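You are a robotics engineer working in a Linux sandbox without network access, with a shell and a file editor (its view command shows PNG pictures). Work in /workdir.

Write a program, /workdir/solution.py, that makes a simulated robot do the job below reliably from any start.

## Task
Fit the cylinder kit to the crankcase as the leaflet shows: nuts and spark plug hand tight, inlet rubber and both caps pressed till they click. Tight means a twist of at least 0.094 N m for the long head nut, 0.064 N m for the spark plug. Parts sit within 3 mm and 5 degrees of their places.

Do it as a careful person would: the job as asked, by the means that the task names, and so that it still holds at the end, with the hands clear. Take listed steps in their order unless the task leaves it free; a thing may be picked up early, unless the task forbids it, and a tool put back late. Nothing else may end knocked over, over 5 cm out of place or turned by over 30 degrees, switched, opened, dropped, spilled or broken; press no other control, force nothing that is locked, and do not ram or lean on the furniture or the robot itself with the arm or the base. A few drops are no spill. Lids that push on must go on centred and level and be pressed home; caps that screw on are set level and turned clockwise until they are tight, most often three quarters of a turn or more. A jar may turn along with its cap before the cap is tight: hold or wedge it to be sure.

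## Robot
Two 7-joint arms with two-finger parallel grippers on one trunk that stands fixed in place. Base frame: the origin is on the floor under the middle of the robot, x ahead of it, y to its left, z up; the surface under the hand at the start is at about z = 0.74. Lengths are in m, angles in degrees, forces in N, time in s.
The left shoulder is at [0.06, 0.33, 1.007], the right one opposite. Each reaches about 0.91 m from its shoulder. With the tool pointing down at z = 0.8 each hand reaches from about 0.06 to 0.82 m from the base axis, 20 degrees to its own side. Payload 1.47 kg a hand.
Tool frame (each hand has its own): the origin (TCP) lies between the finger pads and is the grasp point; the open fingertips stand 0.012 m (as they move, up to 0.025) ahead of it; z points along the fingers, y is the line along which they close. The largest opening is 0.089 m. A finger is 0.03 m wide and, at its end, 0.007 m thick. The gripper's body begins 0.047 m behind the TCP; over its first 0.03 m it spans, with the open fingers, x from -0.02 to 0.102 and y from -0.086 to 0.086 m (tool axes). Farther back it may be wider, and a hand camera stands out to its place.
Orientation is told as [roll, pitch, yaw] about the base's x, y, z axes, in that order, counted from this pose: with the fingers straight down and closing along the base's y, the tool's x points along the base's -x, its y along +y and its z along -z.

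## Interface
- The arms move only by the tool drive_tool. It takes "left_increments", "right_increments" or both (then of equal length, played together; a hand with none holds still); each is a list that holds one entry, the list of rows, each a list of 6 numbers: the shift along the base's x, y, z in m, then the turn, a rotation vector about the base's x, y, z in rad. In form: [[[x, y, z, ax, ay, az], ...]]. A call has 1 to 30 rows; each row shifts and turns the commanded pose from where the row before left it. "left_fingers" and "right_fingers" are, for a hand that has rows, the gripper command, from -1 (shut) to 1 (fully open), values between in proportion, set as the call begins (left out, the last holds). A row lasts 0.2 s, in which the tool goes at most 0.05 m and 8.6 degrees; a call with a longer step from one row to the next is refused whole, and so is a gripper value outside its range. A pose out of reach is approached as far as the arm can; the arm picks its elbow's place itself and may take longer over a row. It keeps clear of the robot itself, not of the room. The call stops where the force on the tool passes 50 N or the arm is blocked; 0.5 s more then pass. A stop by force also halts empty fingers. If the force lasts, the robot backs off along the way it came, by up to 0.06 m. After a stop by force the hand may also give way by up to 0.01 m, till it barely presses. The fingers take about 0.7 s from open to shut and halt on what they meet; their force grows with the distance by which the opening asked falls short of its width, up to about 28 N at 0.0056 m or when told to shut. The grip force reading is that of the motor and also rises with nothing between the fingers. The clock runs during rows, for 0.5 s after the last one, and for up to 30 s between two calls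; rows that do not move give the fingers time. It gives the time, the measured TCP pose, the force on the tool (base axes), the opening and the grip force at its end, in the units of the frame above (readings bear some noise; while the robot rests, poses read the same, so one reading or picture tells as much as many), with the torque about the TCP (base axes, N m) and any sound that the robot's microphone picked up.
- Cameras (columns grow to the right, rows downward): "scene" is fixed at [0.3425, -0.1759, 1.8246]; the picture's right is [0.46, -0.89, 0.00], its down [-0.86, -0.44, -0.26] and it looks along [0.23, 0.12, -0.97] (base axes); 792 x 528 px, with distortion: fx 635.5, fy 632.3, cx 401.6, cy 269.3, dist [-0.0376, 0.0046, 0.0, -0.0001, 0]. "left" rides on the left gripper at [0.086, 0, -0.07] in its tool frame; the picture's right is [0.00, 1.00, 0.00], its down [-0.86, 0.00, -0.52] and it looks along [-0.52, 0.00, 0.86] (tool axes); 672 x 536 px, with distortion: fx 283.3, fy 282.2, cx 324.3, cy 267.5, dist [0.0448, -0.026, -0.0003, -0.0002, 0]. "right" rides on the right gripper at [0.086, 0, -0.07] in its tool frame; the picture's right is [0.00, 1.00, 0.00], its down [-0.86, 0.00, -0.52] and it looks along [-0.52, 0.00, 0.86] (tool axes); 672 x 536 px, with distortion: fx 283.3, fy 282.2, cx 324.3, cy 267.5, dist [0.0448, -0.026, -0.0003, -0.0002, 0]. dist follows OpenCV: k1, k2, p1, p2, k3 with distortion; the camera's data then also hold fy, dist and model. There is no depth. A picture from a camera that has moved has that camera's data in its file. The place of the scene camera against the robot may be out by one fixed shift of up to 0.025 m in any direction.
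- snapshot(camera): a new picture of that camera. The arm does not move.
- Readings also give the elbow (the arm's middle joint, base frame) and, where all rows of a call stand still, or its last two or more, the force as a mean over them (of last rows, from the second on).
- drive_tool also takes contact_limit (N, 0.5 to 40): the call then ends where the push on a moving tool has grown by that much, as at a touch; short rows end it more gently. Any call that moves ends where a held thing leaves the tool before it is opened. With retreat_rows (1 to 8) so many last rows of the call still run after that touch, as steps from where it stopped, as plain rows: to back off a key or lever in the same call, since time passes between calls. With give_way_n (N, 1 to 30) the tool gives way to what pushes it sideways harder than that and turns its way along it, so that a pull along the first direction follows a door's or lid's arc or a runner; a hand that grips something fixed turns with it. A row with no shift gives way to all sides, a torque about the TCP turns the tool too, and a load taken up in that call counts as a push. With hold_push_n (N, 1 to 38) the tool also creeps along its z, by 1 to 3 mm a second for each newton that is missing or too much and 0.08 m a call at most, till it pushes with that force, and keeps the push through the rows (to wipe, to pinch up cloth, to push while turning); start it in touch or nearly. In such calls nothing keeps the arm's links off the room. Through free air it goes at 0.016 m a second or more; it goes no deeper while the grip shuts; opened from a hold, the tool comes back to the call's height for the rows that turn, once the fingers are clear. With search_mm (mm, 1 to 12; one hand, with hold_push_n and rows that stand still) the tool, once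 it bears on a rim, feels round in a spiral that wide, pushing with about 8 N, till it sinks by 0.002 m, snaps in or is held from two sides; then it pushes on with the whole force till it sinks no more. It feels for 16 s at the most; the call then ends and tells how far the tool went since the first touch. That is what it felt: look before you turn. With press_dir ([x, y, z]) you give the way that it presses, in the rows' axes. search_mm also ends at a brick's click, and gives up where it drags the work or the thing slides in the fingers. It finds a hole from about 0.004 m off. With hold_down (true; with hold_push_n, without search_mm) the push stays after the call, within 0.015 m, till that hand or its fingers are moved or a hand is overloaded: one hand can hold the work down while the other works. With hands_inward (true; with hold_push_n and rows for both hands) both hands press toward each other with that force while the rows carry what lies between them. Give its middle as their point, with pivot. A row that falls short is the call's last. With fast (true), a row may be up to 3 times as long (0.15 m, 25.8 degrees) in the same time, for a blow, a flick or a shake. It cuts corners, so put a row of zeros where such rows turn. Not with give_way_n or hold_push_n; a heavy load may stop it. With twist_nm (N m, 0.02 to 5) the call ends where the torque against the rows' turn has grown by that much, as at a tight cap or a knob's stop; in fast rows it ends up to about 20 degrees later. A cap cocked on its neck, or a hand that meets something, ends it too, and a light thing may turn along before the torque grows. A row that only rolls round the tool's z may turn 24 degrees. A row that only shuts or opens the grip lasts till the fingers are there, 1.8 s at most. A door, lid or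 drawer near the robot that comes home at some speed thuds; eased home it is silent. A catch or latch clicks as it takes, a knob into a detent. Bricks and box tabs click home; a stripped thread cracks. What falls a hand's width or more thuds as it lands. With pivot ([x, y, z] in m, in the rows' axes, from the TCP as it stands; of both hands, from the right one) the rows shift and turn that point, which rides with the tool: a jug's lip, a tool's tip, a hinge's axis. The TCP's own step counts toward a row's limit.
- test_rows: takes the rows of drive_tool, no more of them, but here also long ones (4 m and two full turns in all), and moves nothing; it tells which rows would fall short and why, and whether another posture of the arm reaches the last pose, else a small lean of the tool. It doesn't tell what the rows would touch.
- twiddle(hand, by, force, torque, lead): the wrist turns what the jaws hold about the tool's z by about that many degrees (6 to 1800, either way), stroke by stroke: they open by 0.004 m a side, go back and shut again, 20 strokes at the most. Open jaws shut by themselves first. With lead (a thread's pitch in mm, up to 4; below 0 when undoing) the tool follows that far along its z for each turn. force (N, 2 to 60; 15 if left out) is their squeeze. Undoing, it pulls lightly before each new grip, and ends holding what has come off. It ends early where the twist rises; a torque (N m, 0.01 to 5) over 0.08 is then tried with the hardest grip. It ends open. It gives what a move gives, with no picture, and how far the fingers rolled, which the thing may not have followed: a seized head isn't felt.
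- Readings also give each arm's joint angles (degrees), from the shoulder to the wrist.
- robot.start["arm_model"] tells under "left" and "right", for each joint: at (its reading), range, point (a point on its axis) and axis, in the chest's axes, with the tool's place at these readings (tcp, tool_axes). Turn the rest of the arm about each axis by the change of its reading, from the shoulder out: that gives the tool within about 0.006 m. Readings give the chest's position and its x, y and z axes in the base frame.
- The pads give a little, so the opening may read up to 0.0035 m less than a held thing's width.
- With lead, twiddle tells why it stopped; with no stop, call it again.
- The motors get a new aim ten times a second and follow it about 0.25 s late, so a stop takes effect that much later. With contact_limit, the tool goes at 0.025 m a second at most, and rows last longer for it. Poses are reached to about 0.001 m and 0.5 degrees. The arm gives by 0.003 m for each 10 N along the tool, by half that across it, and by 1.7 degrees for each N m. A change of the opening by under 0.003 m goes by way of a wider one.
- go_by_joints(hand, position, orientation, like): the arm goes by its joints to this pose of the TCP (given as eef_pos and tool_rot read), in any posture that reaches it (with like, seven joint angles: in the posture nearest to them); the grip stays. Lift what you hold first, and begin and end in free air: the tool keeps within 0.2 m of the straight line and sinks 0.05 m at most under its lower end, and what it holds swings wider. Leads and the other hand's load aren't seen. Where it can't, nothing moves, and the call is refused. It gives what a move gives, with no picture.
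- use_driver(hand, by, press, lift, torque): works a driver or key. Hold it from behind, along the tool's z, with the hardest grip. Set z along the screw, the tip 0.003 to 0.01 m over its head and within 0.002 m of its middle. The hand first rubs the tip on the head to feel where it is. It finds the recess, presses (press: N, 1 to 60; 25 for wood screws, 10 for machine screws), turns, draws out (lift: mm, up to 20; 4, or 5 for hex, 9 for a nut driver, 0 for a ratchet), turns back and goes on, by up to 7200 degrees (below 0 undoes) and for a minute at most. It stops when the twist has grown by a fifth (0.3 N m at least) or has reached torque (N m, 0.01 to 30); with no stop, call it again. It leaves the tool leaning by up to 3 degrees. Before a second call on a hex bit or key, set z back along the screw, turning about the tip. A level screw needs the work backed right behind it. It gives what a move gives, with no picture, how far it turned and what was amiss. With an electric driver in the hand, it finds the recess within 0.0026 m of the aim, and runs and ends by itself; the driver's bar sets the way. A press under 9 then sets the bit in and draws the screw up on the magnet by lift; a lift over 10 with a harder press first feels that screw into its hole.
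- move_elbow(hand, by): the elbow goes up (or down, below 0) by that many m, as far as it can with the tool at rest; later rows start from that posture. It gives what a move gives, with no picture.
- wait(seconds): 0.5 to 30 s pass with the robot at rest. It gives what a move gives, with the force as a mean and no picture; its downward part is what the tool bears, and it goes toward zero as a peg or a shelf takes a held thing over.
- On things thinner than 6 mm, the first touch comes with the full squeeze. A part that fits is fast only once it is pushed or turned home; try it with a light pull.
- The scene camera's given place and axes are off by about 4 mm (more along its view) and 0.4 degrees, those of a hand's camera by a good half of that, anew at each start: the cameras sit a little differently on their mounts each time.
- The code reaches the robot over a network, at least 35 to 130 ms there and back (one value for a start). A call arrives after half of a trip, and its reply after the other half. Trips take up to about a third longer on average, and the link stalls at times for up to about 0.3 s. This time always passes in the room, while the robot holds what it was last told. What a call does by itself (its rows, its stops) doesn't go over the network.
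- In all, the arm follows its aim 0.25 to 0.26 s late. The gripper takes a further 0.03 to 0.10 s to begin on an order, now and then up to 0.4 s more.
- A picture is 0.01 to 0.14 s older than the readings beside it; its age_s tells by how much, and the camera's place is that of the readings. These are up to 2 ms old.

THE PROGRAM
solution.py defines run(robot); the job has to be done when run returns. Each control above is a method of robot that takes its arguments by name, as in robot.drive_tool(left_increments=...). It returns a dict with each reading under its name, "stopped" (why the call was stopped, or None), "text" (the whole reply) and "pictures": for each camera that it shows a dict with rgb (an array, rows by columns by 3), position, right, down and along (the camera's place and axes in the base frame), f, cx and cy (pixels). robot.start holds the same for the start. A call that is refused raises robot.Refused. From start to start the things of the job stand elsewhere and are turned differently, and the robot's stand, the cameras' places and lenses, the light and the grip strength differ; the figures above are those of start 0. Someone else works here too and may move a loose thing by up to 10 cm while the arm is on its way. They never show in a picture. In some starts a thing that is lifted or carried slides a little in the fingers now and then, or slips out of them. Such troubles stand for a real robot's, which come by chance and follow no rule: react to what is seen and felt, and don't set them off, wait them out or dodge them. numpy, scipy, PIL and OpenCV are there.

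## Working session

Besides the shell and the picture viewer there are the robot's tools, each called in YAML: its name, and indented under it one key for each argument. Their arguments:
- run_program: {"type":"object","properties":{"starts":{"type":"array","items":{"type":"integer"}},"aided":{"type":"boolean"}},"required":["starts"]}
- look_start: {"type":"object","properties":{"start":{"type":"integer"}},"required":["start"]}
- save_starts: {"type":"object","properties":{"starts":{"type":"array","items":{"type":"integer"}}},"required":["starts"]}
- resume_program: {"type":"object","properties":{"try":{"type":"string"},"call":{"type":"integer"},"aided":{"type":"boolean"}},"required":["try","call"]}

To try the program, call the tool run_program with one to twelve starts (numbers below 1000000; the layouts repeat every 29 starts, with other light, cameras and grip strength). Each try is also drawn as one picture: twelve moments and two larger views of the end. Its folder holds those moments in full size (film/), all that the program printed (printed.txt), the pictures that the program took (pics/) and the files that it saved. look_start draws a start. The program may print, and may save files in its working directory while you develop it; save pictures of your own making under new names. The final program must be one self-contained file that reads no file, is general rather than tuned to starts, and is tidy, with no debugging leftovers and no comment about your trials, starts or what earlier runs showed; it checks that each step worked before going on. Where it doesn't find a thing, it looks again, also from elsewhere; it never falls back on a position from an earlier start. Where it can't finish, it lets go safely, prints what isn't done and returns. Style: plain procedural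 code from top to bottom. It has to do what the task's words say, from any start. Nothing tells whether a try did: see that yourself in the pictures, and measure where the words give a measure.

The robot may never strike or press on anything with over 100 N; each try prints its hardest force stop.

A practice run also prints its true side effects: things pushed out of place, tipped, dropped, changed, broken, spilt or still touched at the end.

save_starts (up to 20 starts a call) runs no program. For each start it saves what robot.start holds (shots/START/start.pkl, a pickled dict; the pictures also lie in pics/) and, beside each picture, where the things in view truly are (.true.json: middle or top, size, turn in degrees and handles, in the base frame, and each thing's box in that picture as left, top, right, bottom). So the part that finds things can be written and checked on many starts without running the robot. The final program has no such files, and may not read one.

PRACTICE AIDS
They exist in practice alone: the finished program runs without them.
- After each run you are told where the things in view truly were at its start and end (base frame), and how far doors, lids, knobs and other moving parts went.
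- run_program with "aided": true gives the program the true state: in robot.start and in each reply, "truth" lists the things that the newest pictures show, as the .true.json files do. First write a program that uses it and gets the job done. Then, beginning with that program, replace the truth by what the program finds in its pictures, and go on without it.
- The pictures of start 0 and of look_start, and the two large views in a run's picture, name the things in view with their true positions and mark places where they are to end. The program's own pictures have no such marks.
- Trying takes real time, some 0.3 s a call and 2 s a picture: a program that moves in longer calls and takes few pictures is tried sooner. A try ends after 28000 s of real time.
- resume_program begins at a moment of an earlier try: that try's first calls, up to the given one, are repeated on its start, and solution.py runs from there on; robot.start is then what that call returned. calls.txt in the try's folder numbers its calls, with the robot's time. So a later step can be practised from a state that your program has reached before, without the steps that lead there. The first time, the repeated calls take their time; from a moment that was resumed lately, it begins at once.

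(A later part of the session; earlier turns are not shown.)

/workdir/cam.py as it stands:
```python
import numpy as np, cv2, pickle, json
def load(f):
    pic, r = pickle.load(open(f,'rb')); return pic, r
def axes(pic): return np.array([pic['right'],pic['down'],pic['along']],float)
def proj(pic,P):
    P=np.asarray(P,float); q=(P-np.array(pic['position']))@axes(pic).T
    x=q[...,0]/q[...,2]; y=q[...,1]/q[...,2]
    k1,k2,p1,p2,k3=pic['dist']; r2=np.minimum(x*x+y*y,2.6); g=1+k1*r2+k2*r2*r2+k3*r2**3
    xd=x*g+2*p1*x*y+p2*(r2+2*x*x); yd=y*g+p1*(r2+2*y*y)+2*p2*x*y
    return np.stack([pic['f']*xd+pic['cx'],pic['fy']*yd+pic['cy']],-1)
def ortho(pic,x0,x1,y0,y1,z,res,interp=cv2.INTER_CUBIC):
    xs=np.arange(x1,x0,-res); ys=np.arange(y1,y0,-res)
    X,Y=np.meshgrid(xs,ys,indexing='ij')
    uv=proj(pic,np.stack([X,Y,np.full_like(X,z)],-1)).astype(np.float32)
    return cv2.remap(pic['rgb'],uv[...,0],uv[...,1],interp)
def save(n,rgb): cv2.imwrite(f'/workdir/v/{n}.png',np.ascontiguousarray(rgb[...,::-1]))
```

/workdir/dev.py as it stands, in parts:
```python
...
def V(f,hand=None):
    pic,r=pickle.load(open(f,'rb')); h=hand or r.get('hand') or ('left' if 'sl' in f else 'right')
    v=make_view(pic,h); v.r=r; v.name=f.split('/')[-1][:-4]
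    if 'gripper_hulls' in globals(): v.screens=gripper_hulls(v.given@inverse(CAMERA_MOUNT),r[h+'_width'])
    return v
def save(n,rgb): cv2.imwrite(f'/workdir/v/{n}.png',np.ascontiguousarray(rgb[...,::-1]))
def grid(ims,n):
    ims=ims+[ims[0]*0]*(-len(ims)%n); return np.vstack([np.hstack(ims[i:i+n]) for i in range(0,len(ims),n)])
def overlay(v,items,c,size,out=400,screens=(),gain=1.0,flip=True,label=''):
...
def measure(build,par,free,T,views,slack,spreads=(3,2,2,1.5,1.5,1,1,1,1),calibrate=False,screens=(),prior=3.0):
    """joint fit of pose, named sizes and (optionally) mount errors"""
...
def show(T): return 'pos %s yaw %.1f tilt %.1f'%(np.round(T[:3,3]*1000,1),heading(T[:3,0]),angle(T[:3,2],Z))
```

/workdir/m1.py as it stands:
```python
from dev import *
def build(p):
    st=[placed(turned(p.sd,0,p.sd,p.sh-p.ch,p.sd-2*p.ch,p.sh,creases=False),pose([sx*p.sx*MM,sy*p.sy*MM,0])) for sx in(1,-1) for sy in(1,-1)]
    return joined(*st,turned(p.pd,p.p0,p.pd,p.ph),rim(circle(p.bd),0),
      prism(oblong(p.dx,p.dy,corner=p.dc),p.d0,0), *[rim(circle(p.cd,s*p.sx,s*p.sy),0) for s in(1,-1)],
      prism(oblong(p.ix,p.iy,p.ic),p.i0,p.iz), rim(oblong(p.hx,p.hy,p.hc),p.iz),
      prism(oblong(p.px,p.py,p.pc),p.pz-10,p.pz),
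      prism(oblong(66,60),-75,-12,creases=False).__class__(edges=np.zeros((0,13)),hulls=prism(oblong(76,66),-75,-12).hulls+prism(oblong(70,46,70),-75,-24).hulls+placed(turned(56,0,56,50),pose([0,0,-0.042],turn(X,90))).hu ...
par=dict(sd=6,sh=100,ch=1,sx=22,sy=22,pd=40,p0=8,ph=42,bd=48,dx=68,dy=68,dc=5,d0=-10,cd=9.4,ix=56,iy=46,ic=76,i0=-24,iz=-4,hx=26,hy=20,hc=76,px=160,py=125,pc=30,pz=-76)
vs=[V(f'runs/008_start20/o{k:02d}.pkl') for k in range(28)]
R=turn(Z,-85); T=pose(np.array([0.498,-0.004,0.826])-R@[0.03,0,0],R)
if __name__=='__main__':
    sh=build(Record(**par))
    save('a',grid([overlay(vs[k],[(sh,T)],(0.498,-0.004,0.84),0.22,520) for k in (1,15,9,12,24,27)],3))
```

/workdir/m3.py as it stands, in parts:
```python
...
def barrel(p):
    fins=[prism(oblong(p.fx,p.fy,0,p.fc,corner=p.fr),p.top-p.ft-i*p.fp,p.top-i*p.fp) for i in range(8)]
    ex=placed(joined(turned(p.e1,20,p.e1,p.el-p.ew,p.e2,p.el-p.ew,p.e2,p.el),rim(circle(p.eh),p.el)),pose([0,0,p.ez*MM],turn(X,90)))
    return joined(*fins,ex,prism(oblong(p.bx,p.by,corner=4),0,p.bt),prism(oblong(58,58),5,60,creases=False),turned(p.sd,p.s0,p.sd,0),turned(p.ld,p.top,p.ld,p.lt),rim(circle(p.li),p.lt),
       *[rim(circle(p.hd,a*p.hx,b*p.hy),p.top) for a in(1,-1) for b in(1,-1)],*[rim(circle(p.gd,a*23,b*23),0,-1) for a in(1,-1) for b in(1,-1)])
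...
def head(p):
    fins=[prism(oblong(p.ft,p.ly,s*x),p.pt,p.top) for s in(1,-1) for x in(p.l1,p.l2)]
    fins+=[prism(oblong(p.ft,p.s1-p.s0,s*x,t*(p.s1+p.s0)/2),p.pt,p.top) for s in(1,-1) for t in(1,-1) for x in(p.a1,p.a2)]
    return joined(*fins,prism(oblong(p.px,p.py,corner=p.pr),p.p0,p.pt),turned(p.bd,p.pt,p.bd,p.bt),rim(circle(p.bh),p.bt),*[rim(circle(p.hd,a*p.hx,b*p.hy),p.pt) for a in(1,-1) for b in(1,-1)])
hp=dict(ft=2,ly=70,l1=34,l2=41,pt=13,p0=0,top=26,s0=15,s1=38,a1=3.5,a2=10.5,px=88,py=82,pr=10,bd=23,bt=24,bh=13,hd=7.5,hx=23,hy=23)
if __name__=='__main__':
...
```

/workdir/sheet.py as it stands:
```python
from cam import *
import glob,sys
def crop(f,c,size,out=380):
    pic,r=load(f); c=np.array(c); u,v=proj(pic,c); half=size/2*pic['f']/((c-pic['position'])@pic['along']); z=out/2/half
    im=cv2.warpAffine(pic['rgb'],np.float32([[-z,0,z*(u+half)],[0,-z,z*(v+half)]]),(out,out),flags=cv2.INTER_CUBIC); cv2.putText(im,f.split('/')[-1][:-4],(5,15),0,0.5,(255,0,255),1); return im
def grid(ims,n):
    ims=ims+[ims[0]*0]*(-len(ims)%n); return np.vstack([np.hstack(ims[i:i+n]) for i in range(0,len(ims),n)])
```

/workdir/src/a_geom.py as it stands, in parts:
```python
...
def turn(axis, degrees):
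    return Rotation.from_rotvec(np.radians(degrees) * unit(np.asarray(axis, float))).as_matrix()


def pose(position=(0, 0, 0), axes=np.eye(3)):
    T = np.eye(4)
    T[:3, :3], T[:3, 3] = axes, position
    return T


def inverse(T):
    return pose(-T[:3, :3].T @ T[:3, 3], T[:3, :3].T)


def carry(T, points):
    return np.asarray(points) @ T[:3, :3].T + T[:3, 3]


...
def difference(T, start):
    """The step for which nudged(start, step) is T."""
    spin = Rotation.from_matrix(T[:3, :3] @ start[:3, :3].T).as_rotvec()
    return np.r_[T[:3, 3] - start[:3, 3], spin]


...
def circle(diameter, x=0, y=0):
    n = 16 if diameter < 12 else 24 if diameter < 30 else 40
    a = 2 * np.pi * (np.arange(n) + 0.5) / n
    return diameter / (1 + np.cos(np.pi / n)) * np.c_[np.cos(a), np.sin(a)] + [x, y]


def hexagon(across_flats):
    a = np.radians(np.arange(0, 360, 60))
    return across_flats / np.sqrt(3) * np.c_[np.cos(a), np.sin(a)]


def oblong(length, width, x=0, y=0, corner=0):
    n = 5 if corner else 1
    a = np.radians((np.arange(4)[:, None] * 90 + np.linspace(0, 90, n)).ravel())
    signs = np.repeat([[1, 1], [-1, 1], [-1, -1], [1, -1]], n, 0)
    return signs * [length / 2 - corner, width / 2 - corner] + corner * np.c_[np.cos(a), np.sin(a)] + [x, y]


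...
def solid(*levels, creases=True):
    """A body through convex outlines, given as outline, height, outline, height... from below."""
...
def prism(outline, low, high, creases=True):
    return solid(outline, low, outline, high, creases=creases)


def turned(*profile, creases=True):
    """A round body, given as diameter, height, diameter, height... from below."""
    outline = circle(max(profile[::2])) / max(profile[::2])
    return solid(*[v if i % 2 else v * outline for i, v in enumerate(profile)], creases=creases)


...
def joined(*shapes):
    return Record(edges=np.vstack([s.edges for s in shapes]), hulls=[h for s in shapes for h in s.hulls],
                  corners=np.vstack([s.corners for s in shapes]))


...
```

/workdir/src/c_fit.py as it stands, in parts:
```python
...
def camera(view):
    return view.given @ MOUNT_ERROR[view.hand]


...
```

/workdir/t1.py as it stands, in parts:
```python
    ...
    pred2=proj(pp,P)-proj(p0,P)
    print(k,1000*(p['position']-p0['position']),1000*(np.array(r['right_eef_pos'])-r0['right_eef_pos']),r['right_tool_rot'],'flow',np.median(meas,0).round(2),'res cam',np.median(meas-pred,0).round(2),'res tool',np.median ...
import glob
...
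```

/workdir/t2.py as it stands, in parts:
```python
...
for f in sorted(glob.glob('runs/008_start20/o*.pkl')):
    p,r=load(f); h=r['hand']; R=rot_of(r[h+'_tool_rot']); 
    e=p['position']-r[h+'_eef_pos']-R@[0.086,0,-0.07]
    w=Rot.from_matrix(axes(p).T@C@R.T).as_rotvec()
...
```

View /workdir/v/a.png

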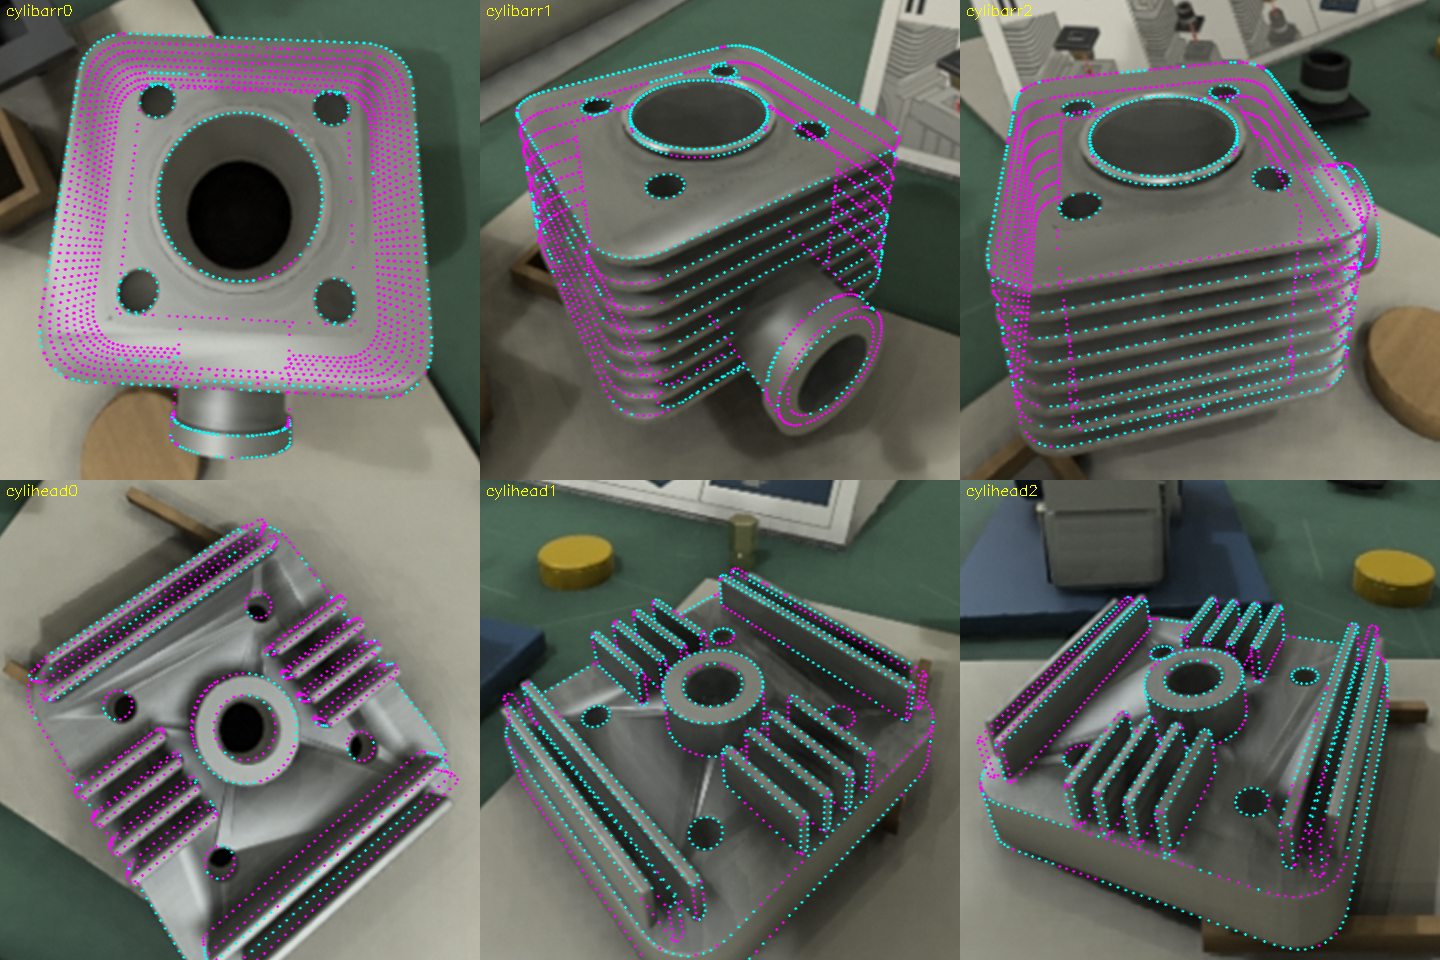

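```bash
cd /workdir && cat > m4.py <<'EOF'
from m3 import *
vb=[V(D+f'cylibarr{k}.pkl') for k in range(5)]; vh=[V(D+f'cylihead{k}.pkl') for k in range(4)]
bp.update(fx=90,fy=84,fr=12,ft=2,el=61,ez=32,e1=30,e2=34,eh=24,ld=44,li=40.3,lt=69.5)
T=pose([0.6029,0.266,0.7635],turn(Z,-32.3))
bp,T=measure(barrel,bp,[k for k in bp if k not in('top','s0','sd','bx','by','bt','gd','ft','fc')],T,vb,[3,3,3,1,1,3],spreads=(3,3,2,2,1.5,1,1,1),calibrate=True)
ims=[overlay(v,[(barrel(Record(**bp)),T)],(0.598,0.257,0.791),0.15,480) for v in vb[:3]]
hp.update(px=88,py=82,l1=35,l2=41,pt=14,s0=17,s1=40,a1=3.6,a2=11,bd=25,bt=26,bh=15,ly=71)
sh=head(Record(**hp)); res=[]
for tx in(-8,-4,0,4,8):
  for ty in(-8,-4,0,4,8):
    R=turn(X,tx)@turn(Y,ty)@turn(Z,-24); T=pose(np.array([0.543,-0.179,0.767])-R@[0,0,0.013],R)
    T,s=fit(sh,T,vh,[3,3,3,5,5,3],spreads=(4,3,2,2,1.5,1,1)); res.append((s,T))
res.sort(key=lambda r:-r[0])
for s,T in res[:25:4]: print(round(s,3),show(T))
hp,T=measure(head,hp,[k for k in hp if k not in('top',)],res[0][1],vh,[3,3,3,3,3,3],spreads=(3,3,2,2,2,1.5,1.5,1,1,1),calibrate=True)
ims+=[overlay(v,[(head(Record(**hp)),T)],(0.543,-0.179,0.767),0.13,480) for v in vh[:3]]
save('a',grid(ims,3)); print([ (v.hand, v.r['text'][:0]) for v in vh]); print([pickle.load(open(D+f'cylihead{k}.pkl','rb'))[0].get('age_s') for k in range(4)])
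EOF
python3 m4.py; grep -n -B3 -A1 snapshot runs/009_start20/calls.txt | cut -c1-150 | sed -n '150,175p'
```

```text
score 0.60 rms 0.59 pos [602.9 266.2 763.1] yaw -32.3 tilt 0.1 fx=88.88(±1.0) fy=83.59(±0.9) fr=11.55(±0.2) fp=6.96 e1=30.45(±0.7) e2=33.44(±0.4) eh=21.34(±0.4) el=60.64(±0.7) ew=4.87(±0.2) ez=28.33(±0.5) ld=44.39(±0.5) li=39.92(±0.5) lt=69.55 hd=9.31(±0.2) hx=22.87(±0.3) hy=22.90(±0.3)
left mount [-0.0172  1.8957  1.3797 -0.2033  0.0834 -0.0498]
0.445 pos [ 544.2 -178.3  754.1] yaw -24.4 tilt 6.5
0.428 pos [ 544.2 -177.9  754. ] yaw -23.9 tilt 5.9
0.384 pos [ 544.4 -179.4  753.9] yaw -24.0 tilt 9.3
0.348 pos [ 543.3 -177.2  753.9] yaw -23.6 tilt 3.7
0.286 pos [ 543.5 -176.3  754.2] yaw -23.3 tilt 7.9
0.276 pos [ 542.5 -180.6  754.4] yaw -24.7 tilt 7.1
0.26 pos [ 541.3 -178.9  753.6] yaw -24.6 tilt 7.8
score 0.64 rms 0.47 pos [ 543.4 -178.   754.7] yaw -24.4 tilt 5.7 ft=2.18 ly=69.98(±0.8) l1=34.29(±0.4) l2=39.39(±0.5) pt=14.80(±0.2) p0=1.15(±0.3) s0=16.76(±0.2) s1=39.73(±0.5) a1=3.60 a2=10.76 px=88.52(±1.0) py=81.68(±0.9) pr=11.43(±0.3) bd=25.25(±0.3) bt=26.14 bh=14.93(±0.3) hd=7.42(±0.2) hx=22.58(±0.3) hy=22.48(±0.3)
right mount [ 2.2574 -0.9137  7.3047  0.4619 -0.2556  0.2138]
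[('right', ''), ('right', ''), ('right', ''), ('right', '')]
[0.029, 0.035, 0.027, 0.043]
150-150 255.5 s drive_tool
151:151 255.7 s snapshot
152-152 257.2 s drive_tool
```

View /workdir/v/a.png

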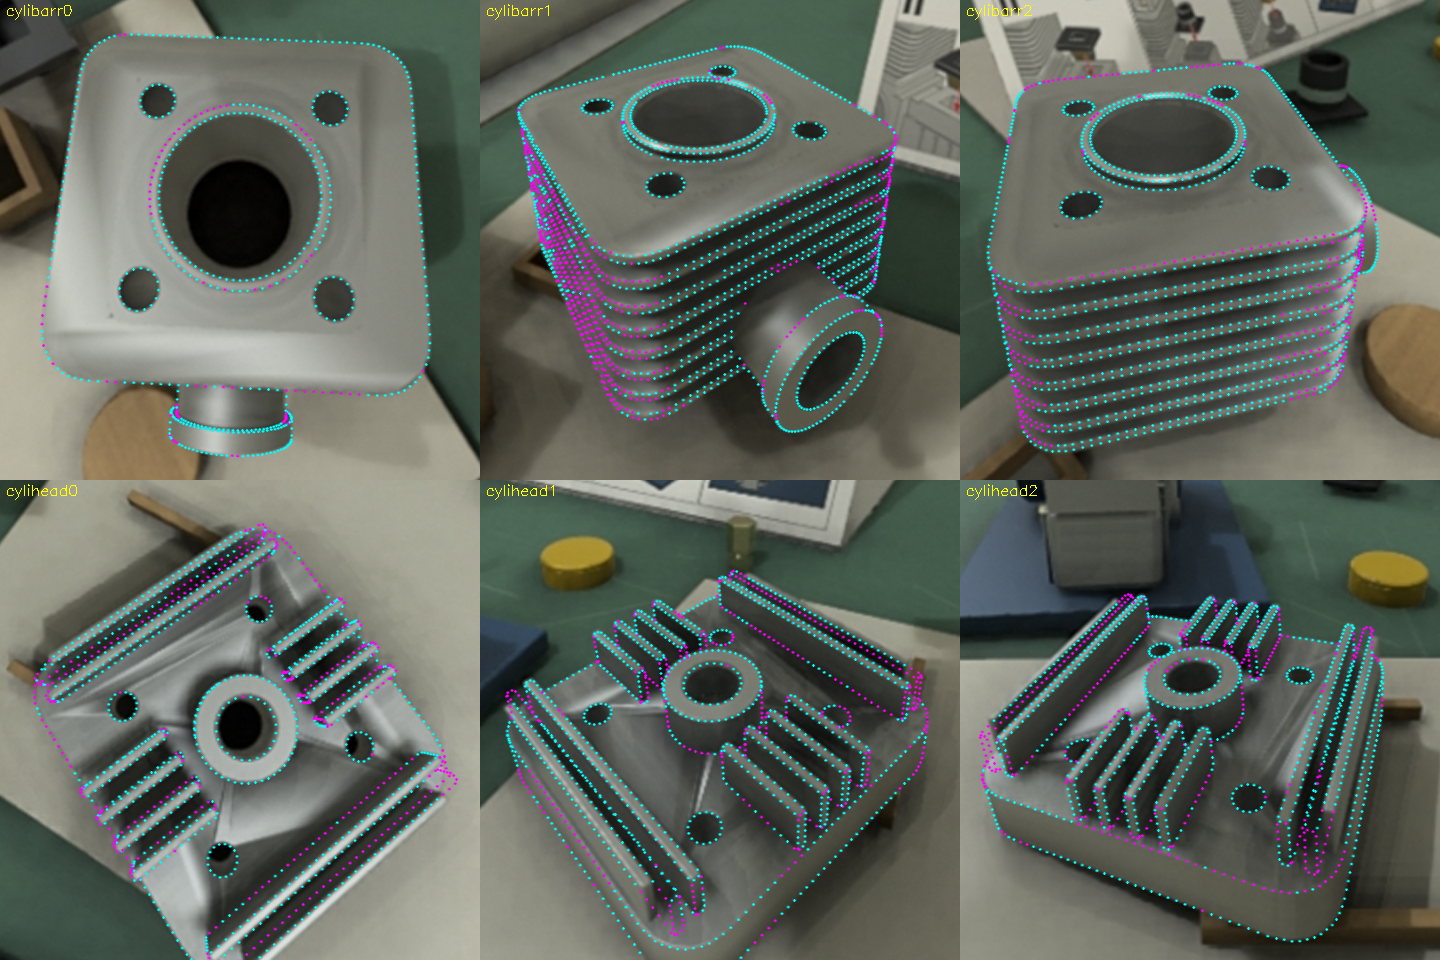

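```bash
cd /workdir && sed -i 's/for s in(1,-1) for x in(p.l1,p.l2)\]/for s in(1,-1) for x,ly in((p.l1,p.ly),(p.l2,p.lz))]/; s/oblong(p.ft,p.ly,s\*x)/oblong(p.ft,ly,s*x)/; s/hp=dict(ft=2,/hp=dict(lz=63,ft=2,/' m3.py && cat > m4.py <<'EOF'
from m3 import *
vh=[V(D+f'cylihead{k}.pkl') for k in range(4)]
hp.update(px=89,py=83,l1=35,l2=42,pt=14.5,s0=17,s1=40.5,a1=3.65,a2=11,bd=25.5,bt=26,bh=15,ly=71,p0=0.5)
T0=pose([0.5434,-0.178,0.7545],turn(X,0)); sh=head(Record(**hp)); res=[]
for tx in(-6,-3,0,3,6):
  for ty in(-6,-3,0,3,6):
    R=turn(X,tx)@turn(Y,ty)@turn(Z,-24); T=pose(np.array([0.543,-0.179,0.767])-R@[0,0,0.013],R)
    T,s=fit(sh,T,vh,[3,3,3,5,5,3],spreads=(4,3,2,2,1.5,1,1)); res.append((s,T))
res.sort(key=lambda r:-r[0])
for c in(False,True):
  hp,T=measure(head,hp,[k for k in hp if k not in('top','hx','hy')],res[0][1],vh,[3,3,3,3,3,3],spreads=(3,3,2,2,2,1.5,1.5,1,1,1),calibrate=c)
  for v in vh:
    T1,s=fit(head(Record(**hp)),T,[v],[3,3,3,3,3,3]); print(v.name,round(s,2),difference(T1,T)*np.repeat([1000,57.3],3), v.r['right_joint angles'])
EOF
python3 m4.py
```

```text
score 0.59 rms 0.61 pos [ 543.5 -177.9  754.1] yaw -24.0 tilt 5.6 lz=61.62(±0.3) ft=2.20 ly=71.71(±0.2) l1=35.40 l2=42.76 pt=14.39 p0=0.53(±0.2) s0=17.13 s1=40.81 a1=3.69 a2=11.16 px=90.89 py=84.02(±0.2) pr=12.05(±0.3) bd=25.92(±0.2) bt=26.04 bh=15.30(±0.3) hd=7.60(±0.2)
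cylihead0 0.66 [-0.7784  0.1306 -1.0003  0.1941 -0.4327 -0.2348] [6.0, 21.2, 0.9, 108.8, 12.3, 55.0, -120.7]
cylihead1 0.68 [-0.1202 -0.3312  0.1613  0.0421 -0.0256 -0.1049] [31.4, 2.5, -5.8, 142.9, 70.1, -0.4, 110.6]
cylihead2 0.71 [ 0.2183  0.4207 -0.0356  0.2938 -0.1498 -0.2581] [1.5, 13.6, 1.6, 121.2, 45.1, 53.1, 62.5]
cylihead3 0.76 [ 0.2689  0.1525 -0.1658  0.0527 -0.3796 -0.3125] [5.8, 37.1, 1.1, 81.7, 19.4, 90.4, 32.0]
score 0.69 rms 0.45 pos [ 543.3 -177.9  754.8] yaw -24.4 tilt 5.6 lz=61.32(±0.3) ft=2.21 ly=71.37(±0.3) l1=34.98 l2=42.40(±0.2) pt=14.48 p0=0.64(±0.2) s0=17.11 s1=40.53(±0.2) a1=3.67 a2=10.97 px=90.31(±0.3) py=83.34(±0.3) pr=11.83(±0.3) bd=25.75(±0.2) bt=26.15 bh=15.22(±0.2) hd=7.58(±0.2)
right mount [ 2.2797 -0.1879  4.2831  0.4035 -0.2356  0.1733]
cylihead0 0.68 [-0.0446 -0.0388 -0.5265  0.4958 -0.2469 -0.0229] [6.0, 21.2, 0.9, 108.8, 12.3, 55.0, -120.7]
cylihead1 0.69 [-0.3613 -0.157   0.4602 -0.1406  0.0848 -0.0457] [31.4, 2.5, -5.8, 142.9, 70.1, -0.4, 110.6]
cylihead2 0.71 [ 0.0033  0.1145  0.2342  0.0936  0.0694 -0.0289] [1.5, 13.6, 1.6, 121.2, 45.1, 53.1, 62.5]
cylihead3 0.77 [ 0.3304 -0.1524 -0.0765  0.0464 -0.4634 -0.1203] [5.8, 37.1, 1.1, 81.7, 19.4, 90.4, 32.0]
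```

```bash
cd /workdir && cat > m5.py <<'EOF'
from m1 import *
par,T,M=pickle.load(open('m2.pkl','rb')); MOUNT_ERROR.update(M)
sh=build(Record(**par))
for v in vs:
    T1,s=fit(sh,T,[v],[3,3,3,3,3,3],spreads=(1.5,1,1,1),most=2000); d=difference(T1,T)
    tool=v.given@inverse(CAMERA_MOUNT); h=v.hand
    rd=pose(v.r[h+'_eef_pos'],Rotation.from_euler('xyz',v.r[h+'_tool_rot'],degrees=True).as_matrix()@np.diag([-1,1,-1.]))
    print(v.name,round(s,2),np.round(d*np.repeat([1000,57.3],3),2),'cam',np.round(d[:3]@camera(v)[:3,:3]*1000,2),'tool-read',np.round(difference(tool,rd)*np.repeat([1000,57.3],3),2))
EOF
python3 m5.py
```

```text
o00 0.79 [ 0.11 -0.17  0.09 -0.06 -0.05  0.04] cam [ 0.18  0.12 -0.05] tool-read [-0.05  0.09  0.34  0.18  0.02  0.02]
o01 0.75 [-0.07 -0.14  0.13 -0.03 -0.05 -0.01] cam [-0.09  0.16 -0.08] tool-read [-0.09  0.11  0.25  0.12 -0.    0.01]
o02 0.78 [ 0.05 -0.29 -0.03 -0.05 -0.04 -0.01] cam [-0.28  0.06  0.05] tool-read [0.03 0.63 0.15 0.08 0.02 0.01]
o03 0.8 [ 0.31 -0.19  0.31 -0.02 -0.05 -0.02] cam [-0.33  0.24 -0.25] tool-read [ 0.26  0.69  0.62  0.13  0.08 -0.03]
o04 0.79 [ 0.46 -0.23  0.46 -0.02  0.04  0.08] cam [ 0.24 -0.28 -0.59] tool-read [-0.39  0.29  0.51  0.15 -0.02  0.03]
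o05 0.74 [ 0.28 -0.42 -0.69 -0.09 -0.15 -0.01] cam [ 0.45 -0.37  0.62] tool-read [-0.12  0.22  0.16  0.16 -0.02 -0.01]
o06 0.7 [-0.   -0.1  -0.21 -0.03 -0.02 -0.02] cam [-0.02 -0.09  0.21] tool-read [-0.06  0.1   0.13  0.11  0.02 -0.03]
o07 0.75 [ 0.25 -0.09 -0.16  0.08  0.06  0.03] cam [0.11 0.04 0.28] tool-read [0.46 0.12 0.13 0.14 0.02 0.06]
o08 0.7 [ 0.03 -0.07  0.3   0.01 -0.08  0.01] cam [-0.07  0.25 -0.17] tool-read [0.28 0.52 0.61 0.08 0.08 0.08]
o09 0.76 [ 0.1  -0.54  0.32 -0.03 -0.05 -0.13] cam [-0.5   0.09 -0.39] tool-read [ 0.33  0.48  0.63  0.07  0.08 -0.02]
o10 0.74 [ 0.05 -0.1   0.34 -0.05 -0.    0.1 ] cam [ 0.1   0.22 -0.27] tool-read [-0.42  0.37  0.54  0.09 -0.02  0.04]
o11 0.69 [ 0.04 -0.49 -0.59  0.04 -0.02 -0.07] cam [ 0.28 -0.46  0.55] tool-read [ 0.05 -0.16  0.22  0.09  0.01  0.06]
o12 0.7 [ 0.35 -0.26 -0.37 -0.14 -0.01 -0.17] cam [ 0.3  -0.27  0.41] tool-read [ 0.2   0.08  0.33  0.14 -0.01  0.06]
o13 0.69 [ 0.11 -0.32 -0.42 -0.05 -0.07 -0.05] cam [-0.15 -0.32  0.41] tool-read [0.01 0.2  0.33 0.12 0.05 0.04]
o14 0.72 [-0.44 -0.35  0.28  0.06 -0.06  0.15] cam [-0.39  0.15 -0.47] tool-read [0.16 0.04 0.53 0.09 0.02 0.04]
o15 0.75 [-0.35  0.26  0.09 -0.03 -0.1   0.03] cam [ 0.26 -0.3  -0.2 ] tool-read [-0.15  1.16  0.35  0.15  0.08  0.05]
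o16 0.81 [-0.02  0.43 -0.07  0.01  0.05  0.06] cam [0.02 0.39 0.21] tool-read [-0.67  1.53  0.52  0.08 -0.    0.01]
o17 0.81 [-0.16  0.69  0.02 -0.01  0.07  0.03] cam [-0.32  0.61  0.19] tool-read [-0.86  1.34  0.57  0.1   0.04  0.05]
o18 0.75 [-0.55  0.34  0.   -0.05 -0.12  0.01] cam [-0.09 -0.6  -0.2 ] tool-read [-0.19  1.06  0.13  0.14  0.08 -0.02]
o19 0.74 [-0.43  0.02 -0.23  0.04 -0.04  0.07] cam [ 0.02 -0.46 -0.18] tool-read [-0.21  0.94  0.42  0.14  0.05  0.  ]
o20 0.77 [-0.12  0.07  0.04 -0.01 -0.01 -0.01] cam [ 0.14  0.02 -0.04] tool-read [-0.48  1.19  0.69  0.14  0.    0.05]
o21 0.76 [-0.17  0.28  0.09 -0.06 -0.01  0.08] cam [0.17 0.25 0.14] tool-read [-0.75  1.08  0.72  0.11  0.01  0.02]
o22 0.79 [-0.03  0.43  0.3  -0.01 -0.07  0.05] cam [-0.25  0.46  0.07] tool-read [-0.67  1.17  0.75  0.08  0.    0.02]
o23 0.76 [-0.53  0.21  0.    0.08 -0.    0.09] cam [-0.18 -0.36 -0.41] tool-read [-0.36  0.79  0.31  0.11  0.   -0.  ]
o24 0.74 [-0.91 -0.02  0.2  -0.01 -0.22  0.02] cam [-0.02 -0.07 -0.93] tool-read [-0.67  0.83  0.36  0.08  0.07  0.01]
o25 0.73 [-0.09 -0.01  0.31  0.1  -0.12  0.04] cam [ 0.06  0.28 -0.15] tool-read [-0.39  1.01  0.77  0.13  0.01 -0.02]
o26 0.69 [-0.09 -0.    0.63  0.22 -0.13 -0.07] cam [ 0.08  0.61 -0.18] tool-read [-0.66  1.02  0.77  0.11 -0.02 -0.03]
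o27 0.72 [-0.19  0.26  0.39  0.18  0.2   0.13] cam [-0.02  0.46  0.2 ] tool-read [-0.49  0.61  0.8   0.06  0.03  0.04]
```

```bash
cd /workdir && python3 -c "
from sheet import *
import pickle
D='runs/009_start20/'
t=[t for t in pickle.load(open('runs/009_start10/truth.pkl','rb')).values() if 'reed' in t['name']][0]; print(t)
ims=[crop(D+f'valvbloc{k}.pkl',(0.56,0.369,0.765),0.07,320) for k in (0,1,3)]+[crop(f,t['centre'],0.07,320) for f in sorted(glob.glob('runs/009_start10/valvbloc*.pkl'))[:4]]
ims+=[crop(D+f'basegask{k}.pkl',(0.408,0.207,0.758),0.09,320) for k in (0,1)]+[crop(D+f'headgask{k}.pkl',(0.456,0.322,0.758),0.08,320) for k in (0,1)]
print(open(D+'printed.txt').read())
ims+=[crop(D+f'holldowe{k}.pkl',(0.432,0.399,0.748),0.035,320) for k in (0,1)]+[crop(D+f'headnut{k}.pkl',(0.337,0.038,0.753),0.045,320) for k in (1,)]+[crop(D+f'headwash{k}.pkl',(0.395,-0.16,0.758),0.035,320) for k in (1,)]
save('a',grid(ims,5))
"
```

```text
{'name': 'reed valve block', 'centre': [0.556, 0.503, 0.758], 'size': [0.046, 0.038, 0.032], 'yaw': 45.0, 'tilt': 67, 'foot_top_z': [0.731, 0.786]}
holldowe [0.009, 0.009, 0.016] [0.432, 0.399, 0.748] -173.0 0
valvbloc [0.046, 0.038, 0.032] [0.56, 0.369, 0.765] -89.0 0
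headgask [0.055, 0.055, 0.002] [0.456, 0.322, 0.758] -89.0 0
cylibarr [0.09, 0.103, 0.084] [0.598, 0.257, 0.791] -32.0 0
basegask [0.061, 0.061, 0.002] [0.408, 0.207, 0.758] -89.0 0
headnut [0.013, 0.015, 0.027] [0.337, 0.038, 0.753] -88.0 0
headwash [0.015, 0.015, 0.002] [0.395, -0.16, 0.758] -90.0 0
cylihead [0.088, 0.082, 0.026] [0.543, -0.179, 0.767] -24.0 6
```

View /workdir/v/a.png

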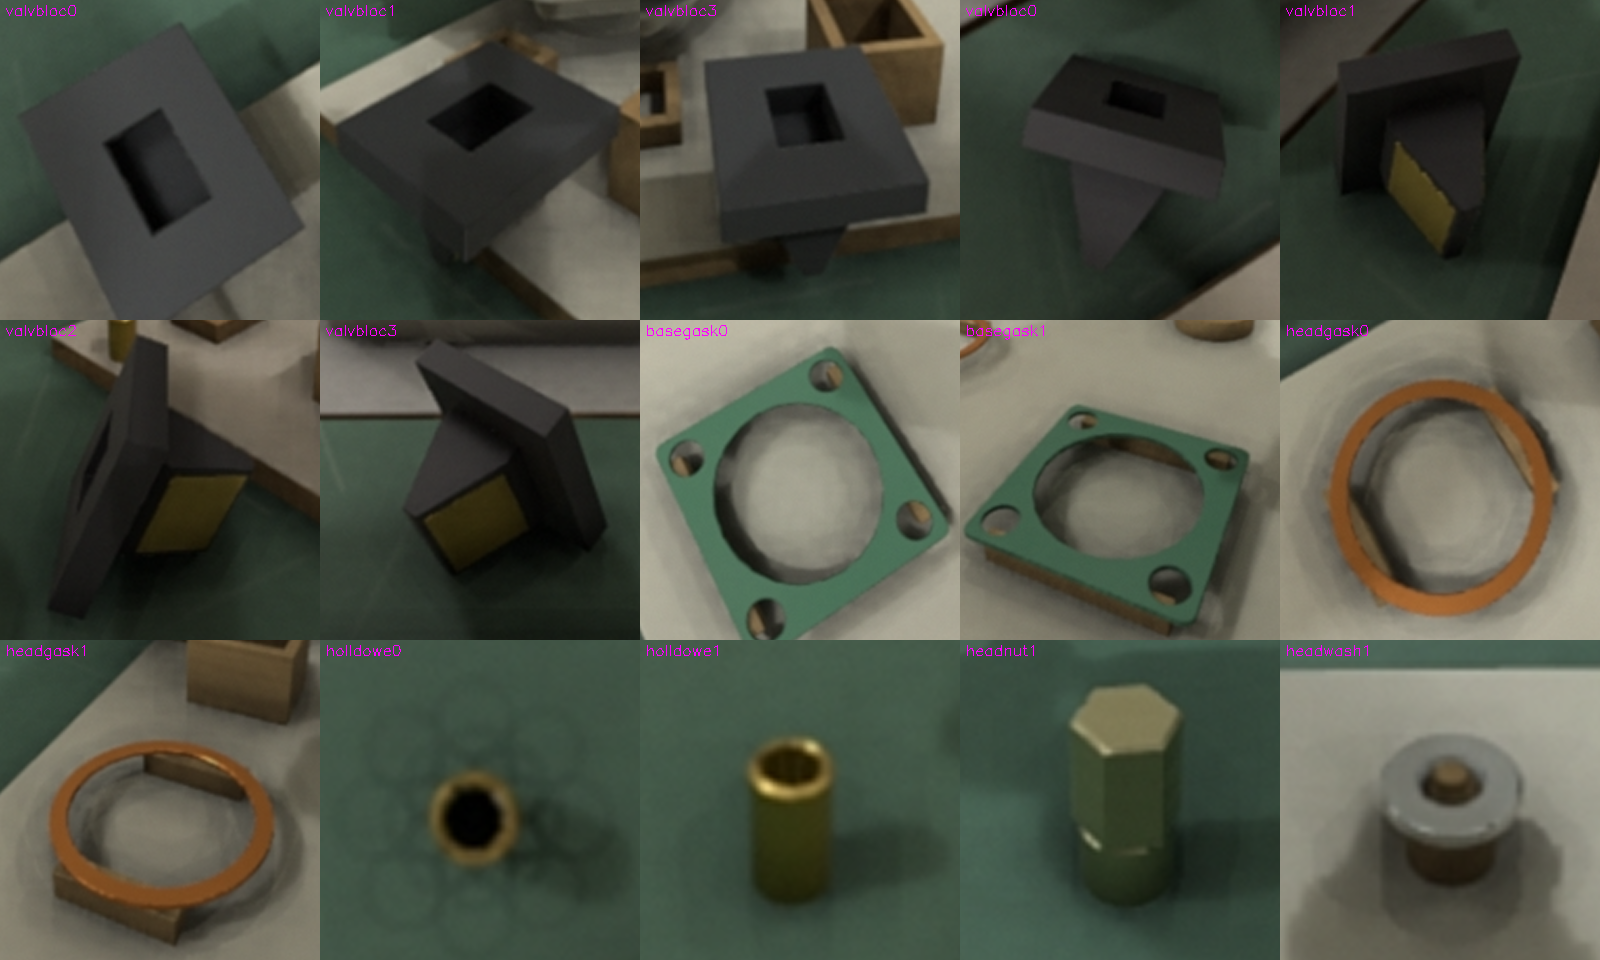

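```bash
cd /workdir && cat > m6.py <<'EOF'
from dev import *
M20=pickle.load(open('m2.pkl','rb'))[2]; MOUNT_ERROR.update(M20)
D='runs/009_start20/'; ims=[]
def go(name,build,par,fixed,T,files,size,slack=[3,3,1,1,1,5],cal=False,yaws=(0,),pick=(0,1),sp=(5,4,3,3,2,2,1.5,1,1,1)):
    vs=[V(f) for f in sorted(glob.glob(files))]; print(name,end=': ')
    sh=build(Record(**par))
    T=max((fit(sh,pose(T[:3,3],T[:3,:3]@turn(Z,y)),vs,slack,spreads=(8,6,5,4,3,2,2)) for y in yaws),key=lambda r:r[1])[0]
    par,T=measure(build,par,[k for k in par if k not in fixed],T,vs,slack,spreads=sp,calibrate=cal,prior=2)
    sh=build(Record(**par)); c=carry(T,(sh.corners.min(0)+sh.corners.max(0))/2)
    ims.extend(overlay(vs[k],[(sh,T)],c,size,320,gain=1.4) for k in pick)
    return par,T
reed=lambda p:joined(prism(oblong(p.fx,p.fy),0,p.ft),rim(oblong(p.hx,p.hy),p.ft),solid(oblong(p.tx,p.ty),p.tz,oblong(p.wx,p.wy),p.wz,oblong(p.wx,p.wy),0))
rp=dict(fx=46,fy=38,ft=7,hx=21,hy=14,tx=25,ty=4,tz=-25,wx=26,wy=20,wz=-3)
if __name__=='__main__':
  go('reed',reed,rp,['tz'],pose([0.56,0.369,0.774],turn(Z,-89)),D+'valvbloc*',0.07)
  go('green',lambda p:joined(prism(oblong(p.a,p.b,corner=p.c),0,p.t),rim(circle(p.d),p.t),*[rim(circle(p.h,a*p.x,b*p.x),p.t) for a in(1,-1) for b in(1,-1)]),dict(a=61,b=61,c=4,t=1.5,d=47,h=10,x=23),['t'],pose([0.408,0.207,0.757],turn(Z,-89)),D+'basegask*',0.09,pick=(1,))
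  go('copper',lambda p:joined(turned(p.a,0,p.a,p.t),rim(circle(p.d),p.t)),dict(a=55,t=1.5,d=46),['t'],pose([0.456,0.322,0.757]),D+'headgask*',0.08,pick=(1,))
  go('dowel',lambda p:joined(turned(p.a,0,p.a,p.t),rim(circle(p.d),p.t)),dict(a=9,t=16,d=6.5),[],pose([0.432,0.399,0.74]),D+'holldowe*',0.035,pick=(1,))
  go('nut',lambda p:joined(turned(p.a,0,p.a,p.s),prism(hexagon(p.h),p.s,p.t)),dict(a=12.5,s=9,t=27,h=13),[],pose([0.337,0.038,0.74],turn(Z,-88+30)),D+'headnut*',0.045,pick=(1,),yaws=(0,30))
  go('washer',lambda p:joined(turned(p.a,0,p.a,p.t),rim(circle(p.d),p.t)),dict(a=15,t=2,d=7),[],pose([0.395,-0.16,0.757]),D+'headwash*',0.035,pick=(1,))
  go('plug',lambda p:joined(turned(p.td,0,p.td,p.z1),prism(hexagon(p.af),p.z1,p.z2),turned(p.cd,p.z2,p.cd-2,p.z3,p.id,p.z3,p.id,p.z4,p.nd+2,p.z5,p.nd,p.z5,p.nd,p.z6)),dict(td=13.5,z1=13,af=21,z2=23,cd=18,z3=27,id=12,z4=54,nd=6.3,z5=56,z6=64),[],pose([0.431,-0.325,0.749]),'runs/010_start20/plug*',0.085,pick=(2,6),yaws=(0,15,30,45))
  go('red',lambda p:turned(p.a,0,p.a,p.z1,p.b,p.z2,p.b,p.z3,p.c,p.z4),dict(a=21,z1=30,b=17.5,z2=33,z3=43,c=10,z4=50),[],pose([0.653,-0.414,0.74]),'runs/010_start20/rcap*',0.075,pick=(1,4))
  MOUNT_ERROR.update(left=np.eye(4),right=np.eye(4))
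  go('rubber',lambda p:joined(prism(oblong(p.fx,p.fy),0,p.ft),turned(p.d,p.ft,p.d,p.t-1.5,p.d-3,p.t),rim(circle(p.h),p.t),turned(p.bd,p.b0,p.bd,p.b1)),dict(fx=44,fy=37,ft=5,d=28,t=32,h=20,bd=29,b0=11,b1=17),[],pose([0.497,0.216,0.748]),'runs/011_start5/rubber*',0.085,slack=[5,5,3,1,1,10],cal=True,yaws=range(0,180,15),pick=(1,5))
  go('ycap',lambda p:turned(p.d,0,p.d,p.t),dict(d=33,t=12),[],pose([0.444,-0.241,0.743]),'runs/011_start5/ycap*',0.06,slack=[5,5,3,15,15,10],cal=True,pick=(2,))
  save('a',grid(ims,5))
EOF
python3 m6.py
```

```text
reed: score 0.68 rms 0.46 pos [559.7 369.6 773.6] yaw -89.4 tilt 0.0 fx=46.02(±0.2) fy=38.07 ft=7.55(±0.2) hx=19.24(±0.3) hy=13.05(±0.2) tx=24.97(±0.6) ty=3.22(±0.6) wx=26.07(±1.8) wy=20.46(±1.5) wz=-3.36(±1.7)
green: score 0.74 rms 0.46 pos [407.6 207.6 757.4] yaw -89.3 tilt 0.3 a=61.06 b=60.96 c=3.01(±0.4) d=47.33 h=10.16 x=23.16
copper: score 0.74 rms 0.55 pos [456.2 322.2 756.6] yaw -2.2 tilt 0.2 a=55.13 d=45.95
dowel: score 0.80 rms 0.44 pos [431.5 400.  740.7] yaw 1.7 tilt 0.4 a=9.03(±0.2) t=15.07(±0.3) d=6.07(±0.2)
nut: score 0.66 rms 0.47 pos [337.1  38.7 739.2] yaw -55.5 tilt 0.6 a=13.03(±0.4) s=9.22(±0.4) t=26.83(±0.5) h=12.88(±0.2)
washer: score 0.65 rms 0.60 pos [ 393.9 -159.   757.2] yaw 0.1 tilt 0.2 a=14.57(±0.3) t=1.78(±0.6) d=7.41(±0.3)
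plug: score 0.52 rms 0.62 pos [ 430.1 -324.1  749.6] yaw -9.3 tilt 0.0 td=13.57(±0.3) z1=12.36(±0.3) af=20.97 z2=22.55(±0.2) cd=18.12 z3=27.34(±0.3) id=11.99 z4=54.31(±0.3) nd=6.24 z5=56.51(±0.2) z6=63.64(±0.3)
red: score 0.65 rms 0.55 pos [ 652.3 -413.3  740. ] yaw 4.1 tilt 0.1 a=20.70 z1=28.40(±0.8) b=17.71(±0.2) z2=33.46(±1.0) z3=42.79(±0.5) c=10.05(±0.3) z4=49.47(±0.3)
rubber: score 0.61 rms 0.64 pos [493.4 218.8 747.4] yaw 17.1 tilt 0.8 fx=46.79(±0.3) fy=36.90(±0.3) ft=3.24(±0.2) d=29.58(±0.2) t=33.27(±0.2) h=21.55(±0.2) bd=30.04(±0.2) b0=10.59(±0.2) b1=17.98(±0.2)
left mount [-0.215   0.2622 -2.5455 -0.3202  0.7061  0.0574]
ycap: score 0.83 rms 0.39 pos [ 448.4 -240.8  744.8] yaw -3.9 tilt 15.9 d=34.48(±0.4) t=11.77(±0.2)
right mount [-2.3872 -0.7194  2.824   0.4582  0.0509  0.2916]
```

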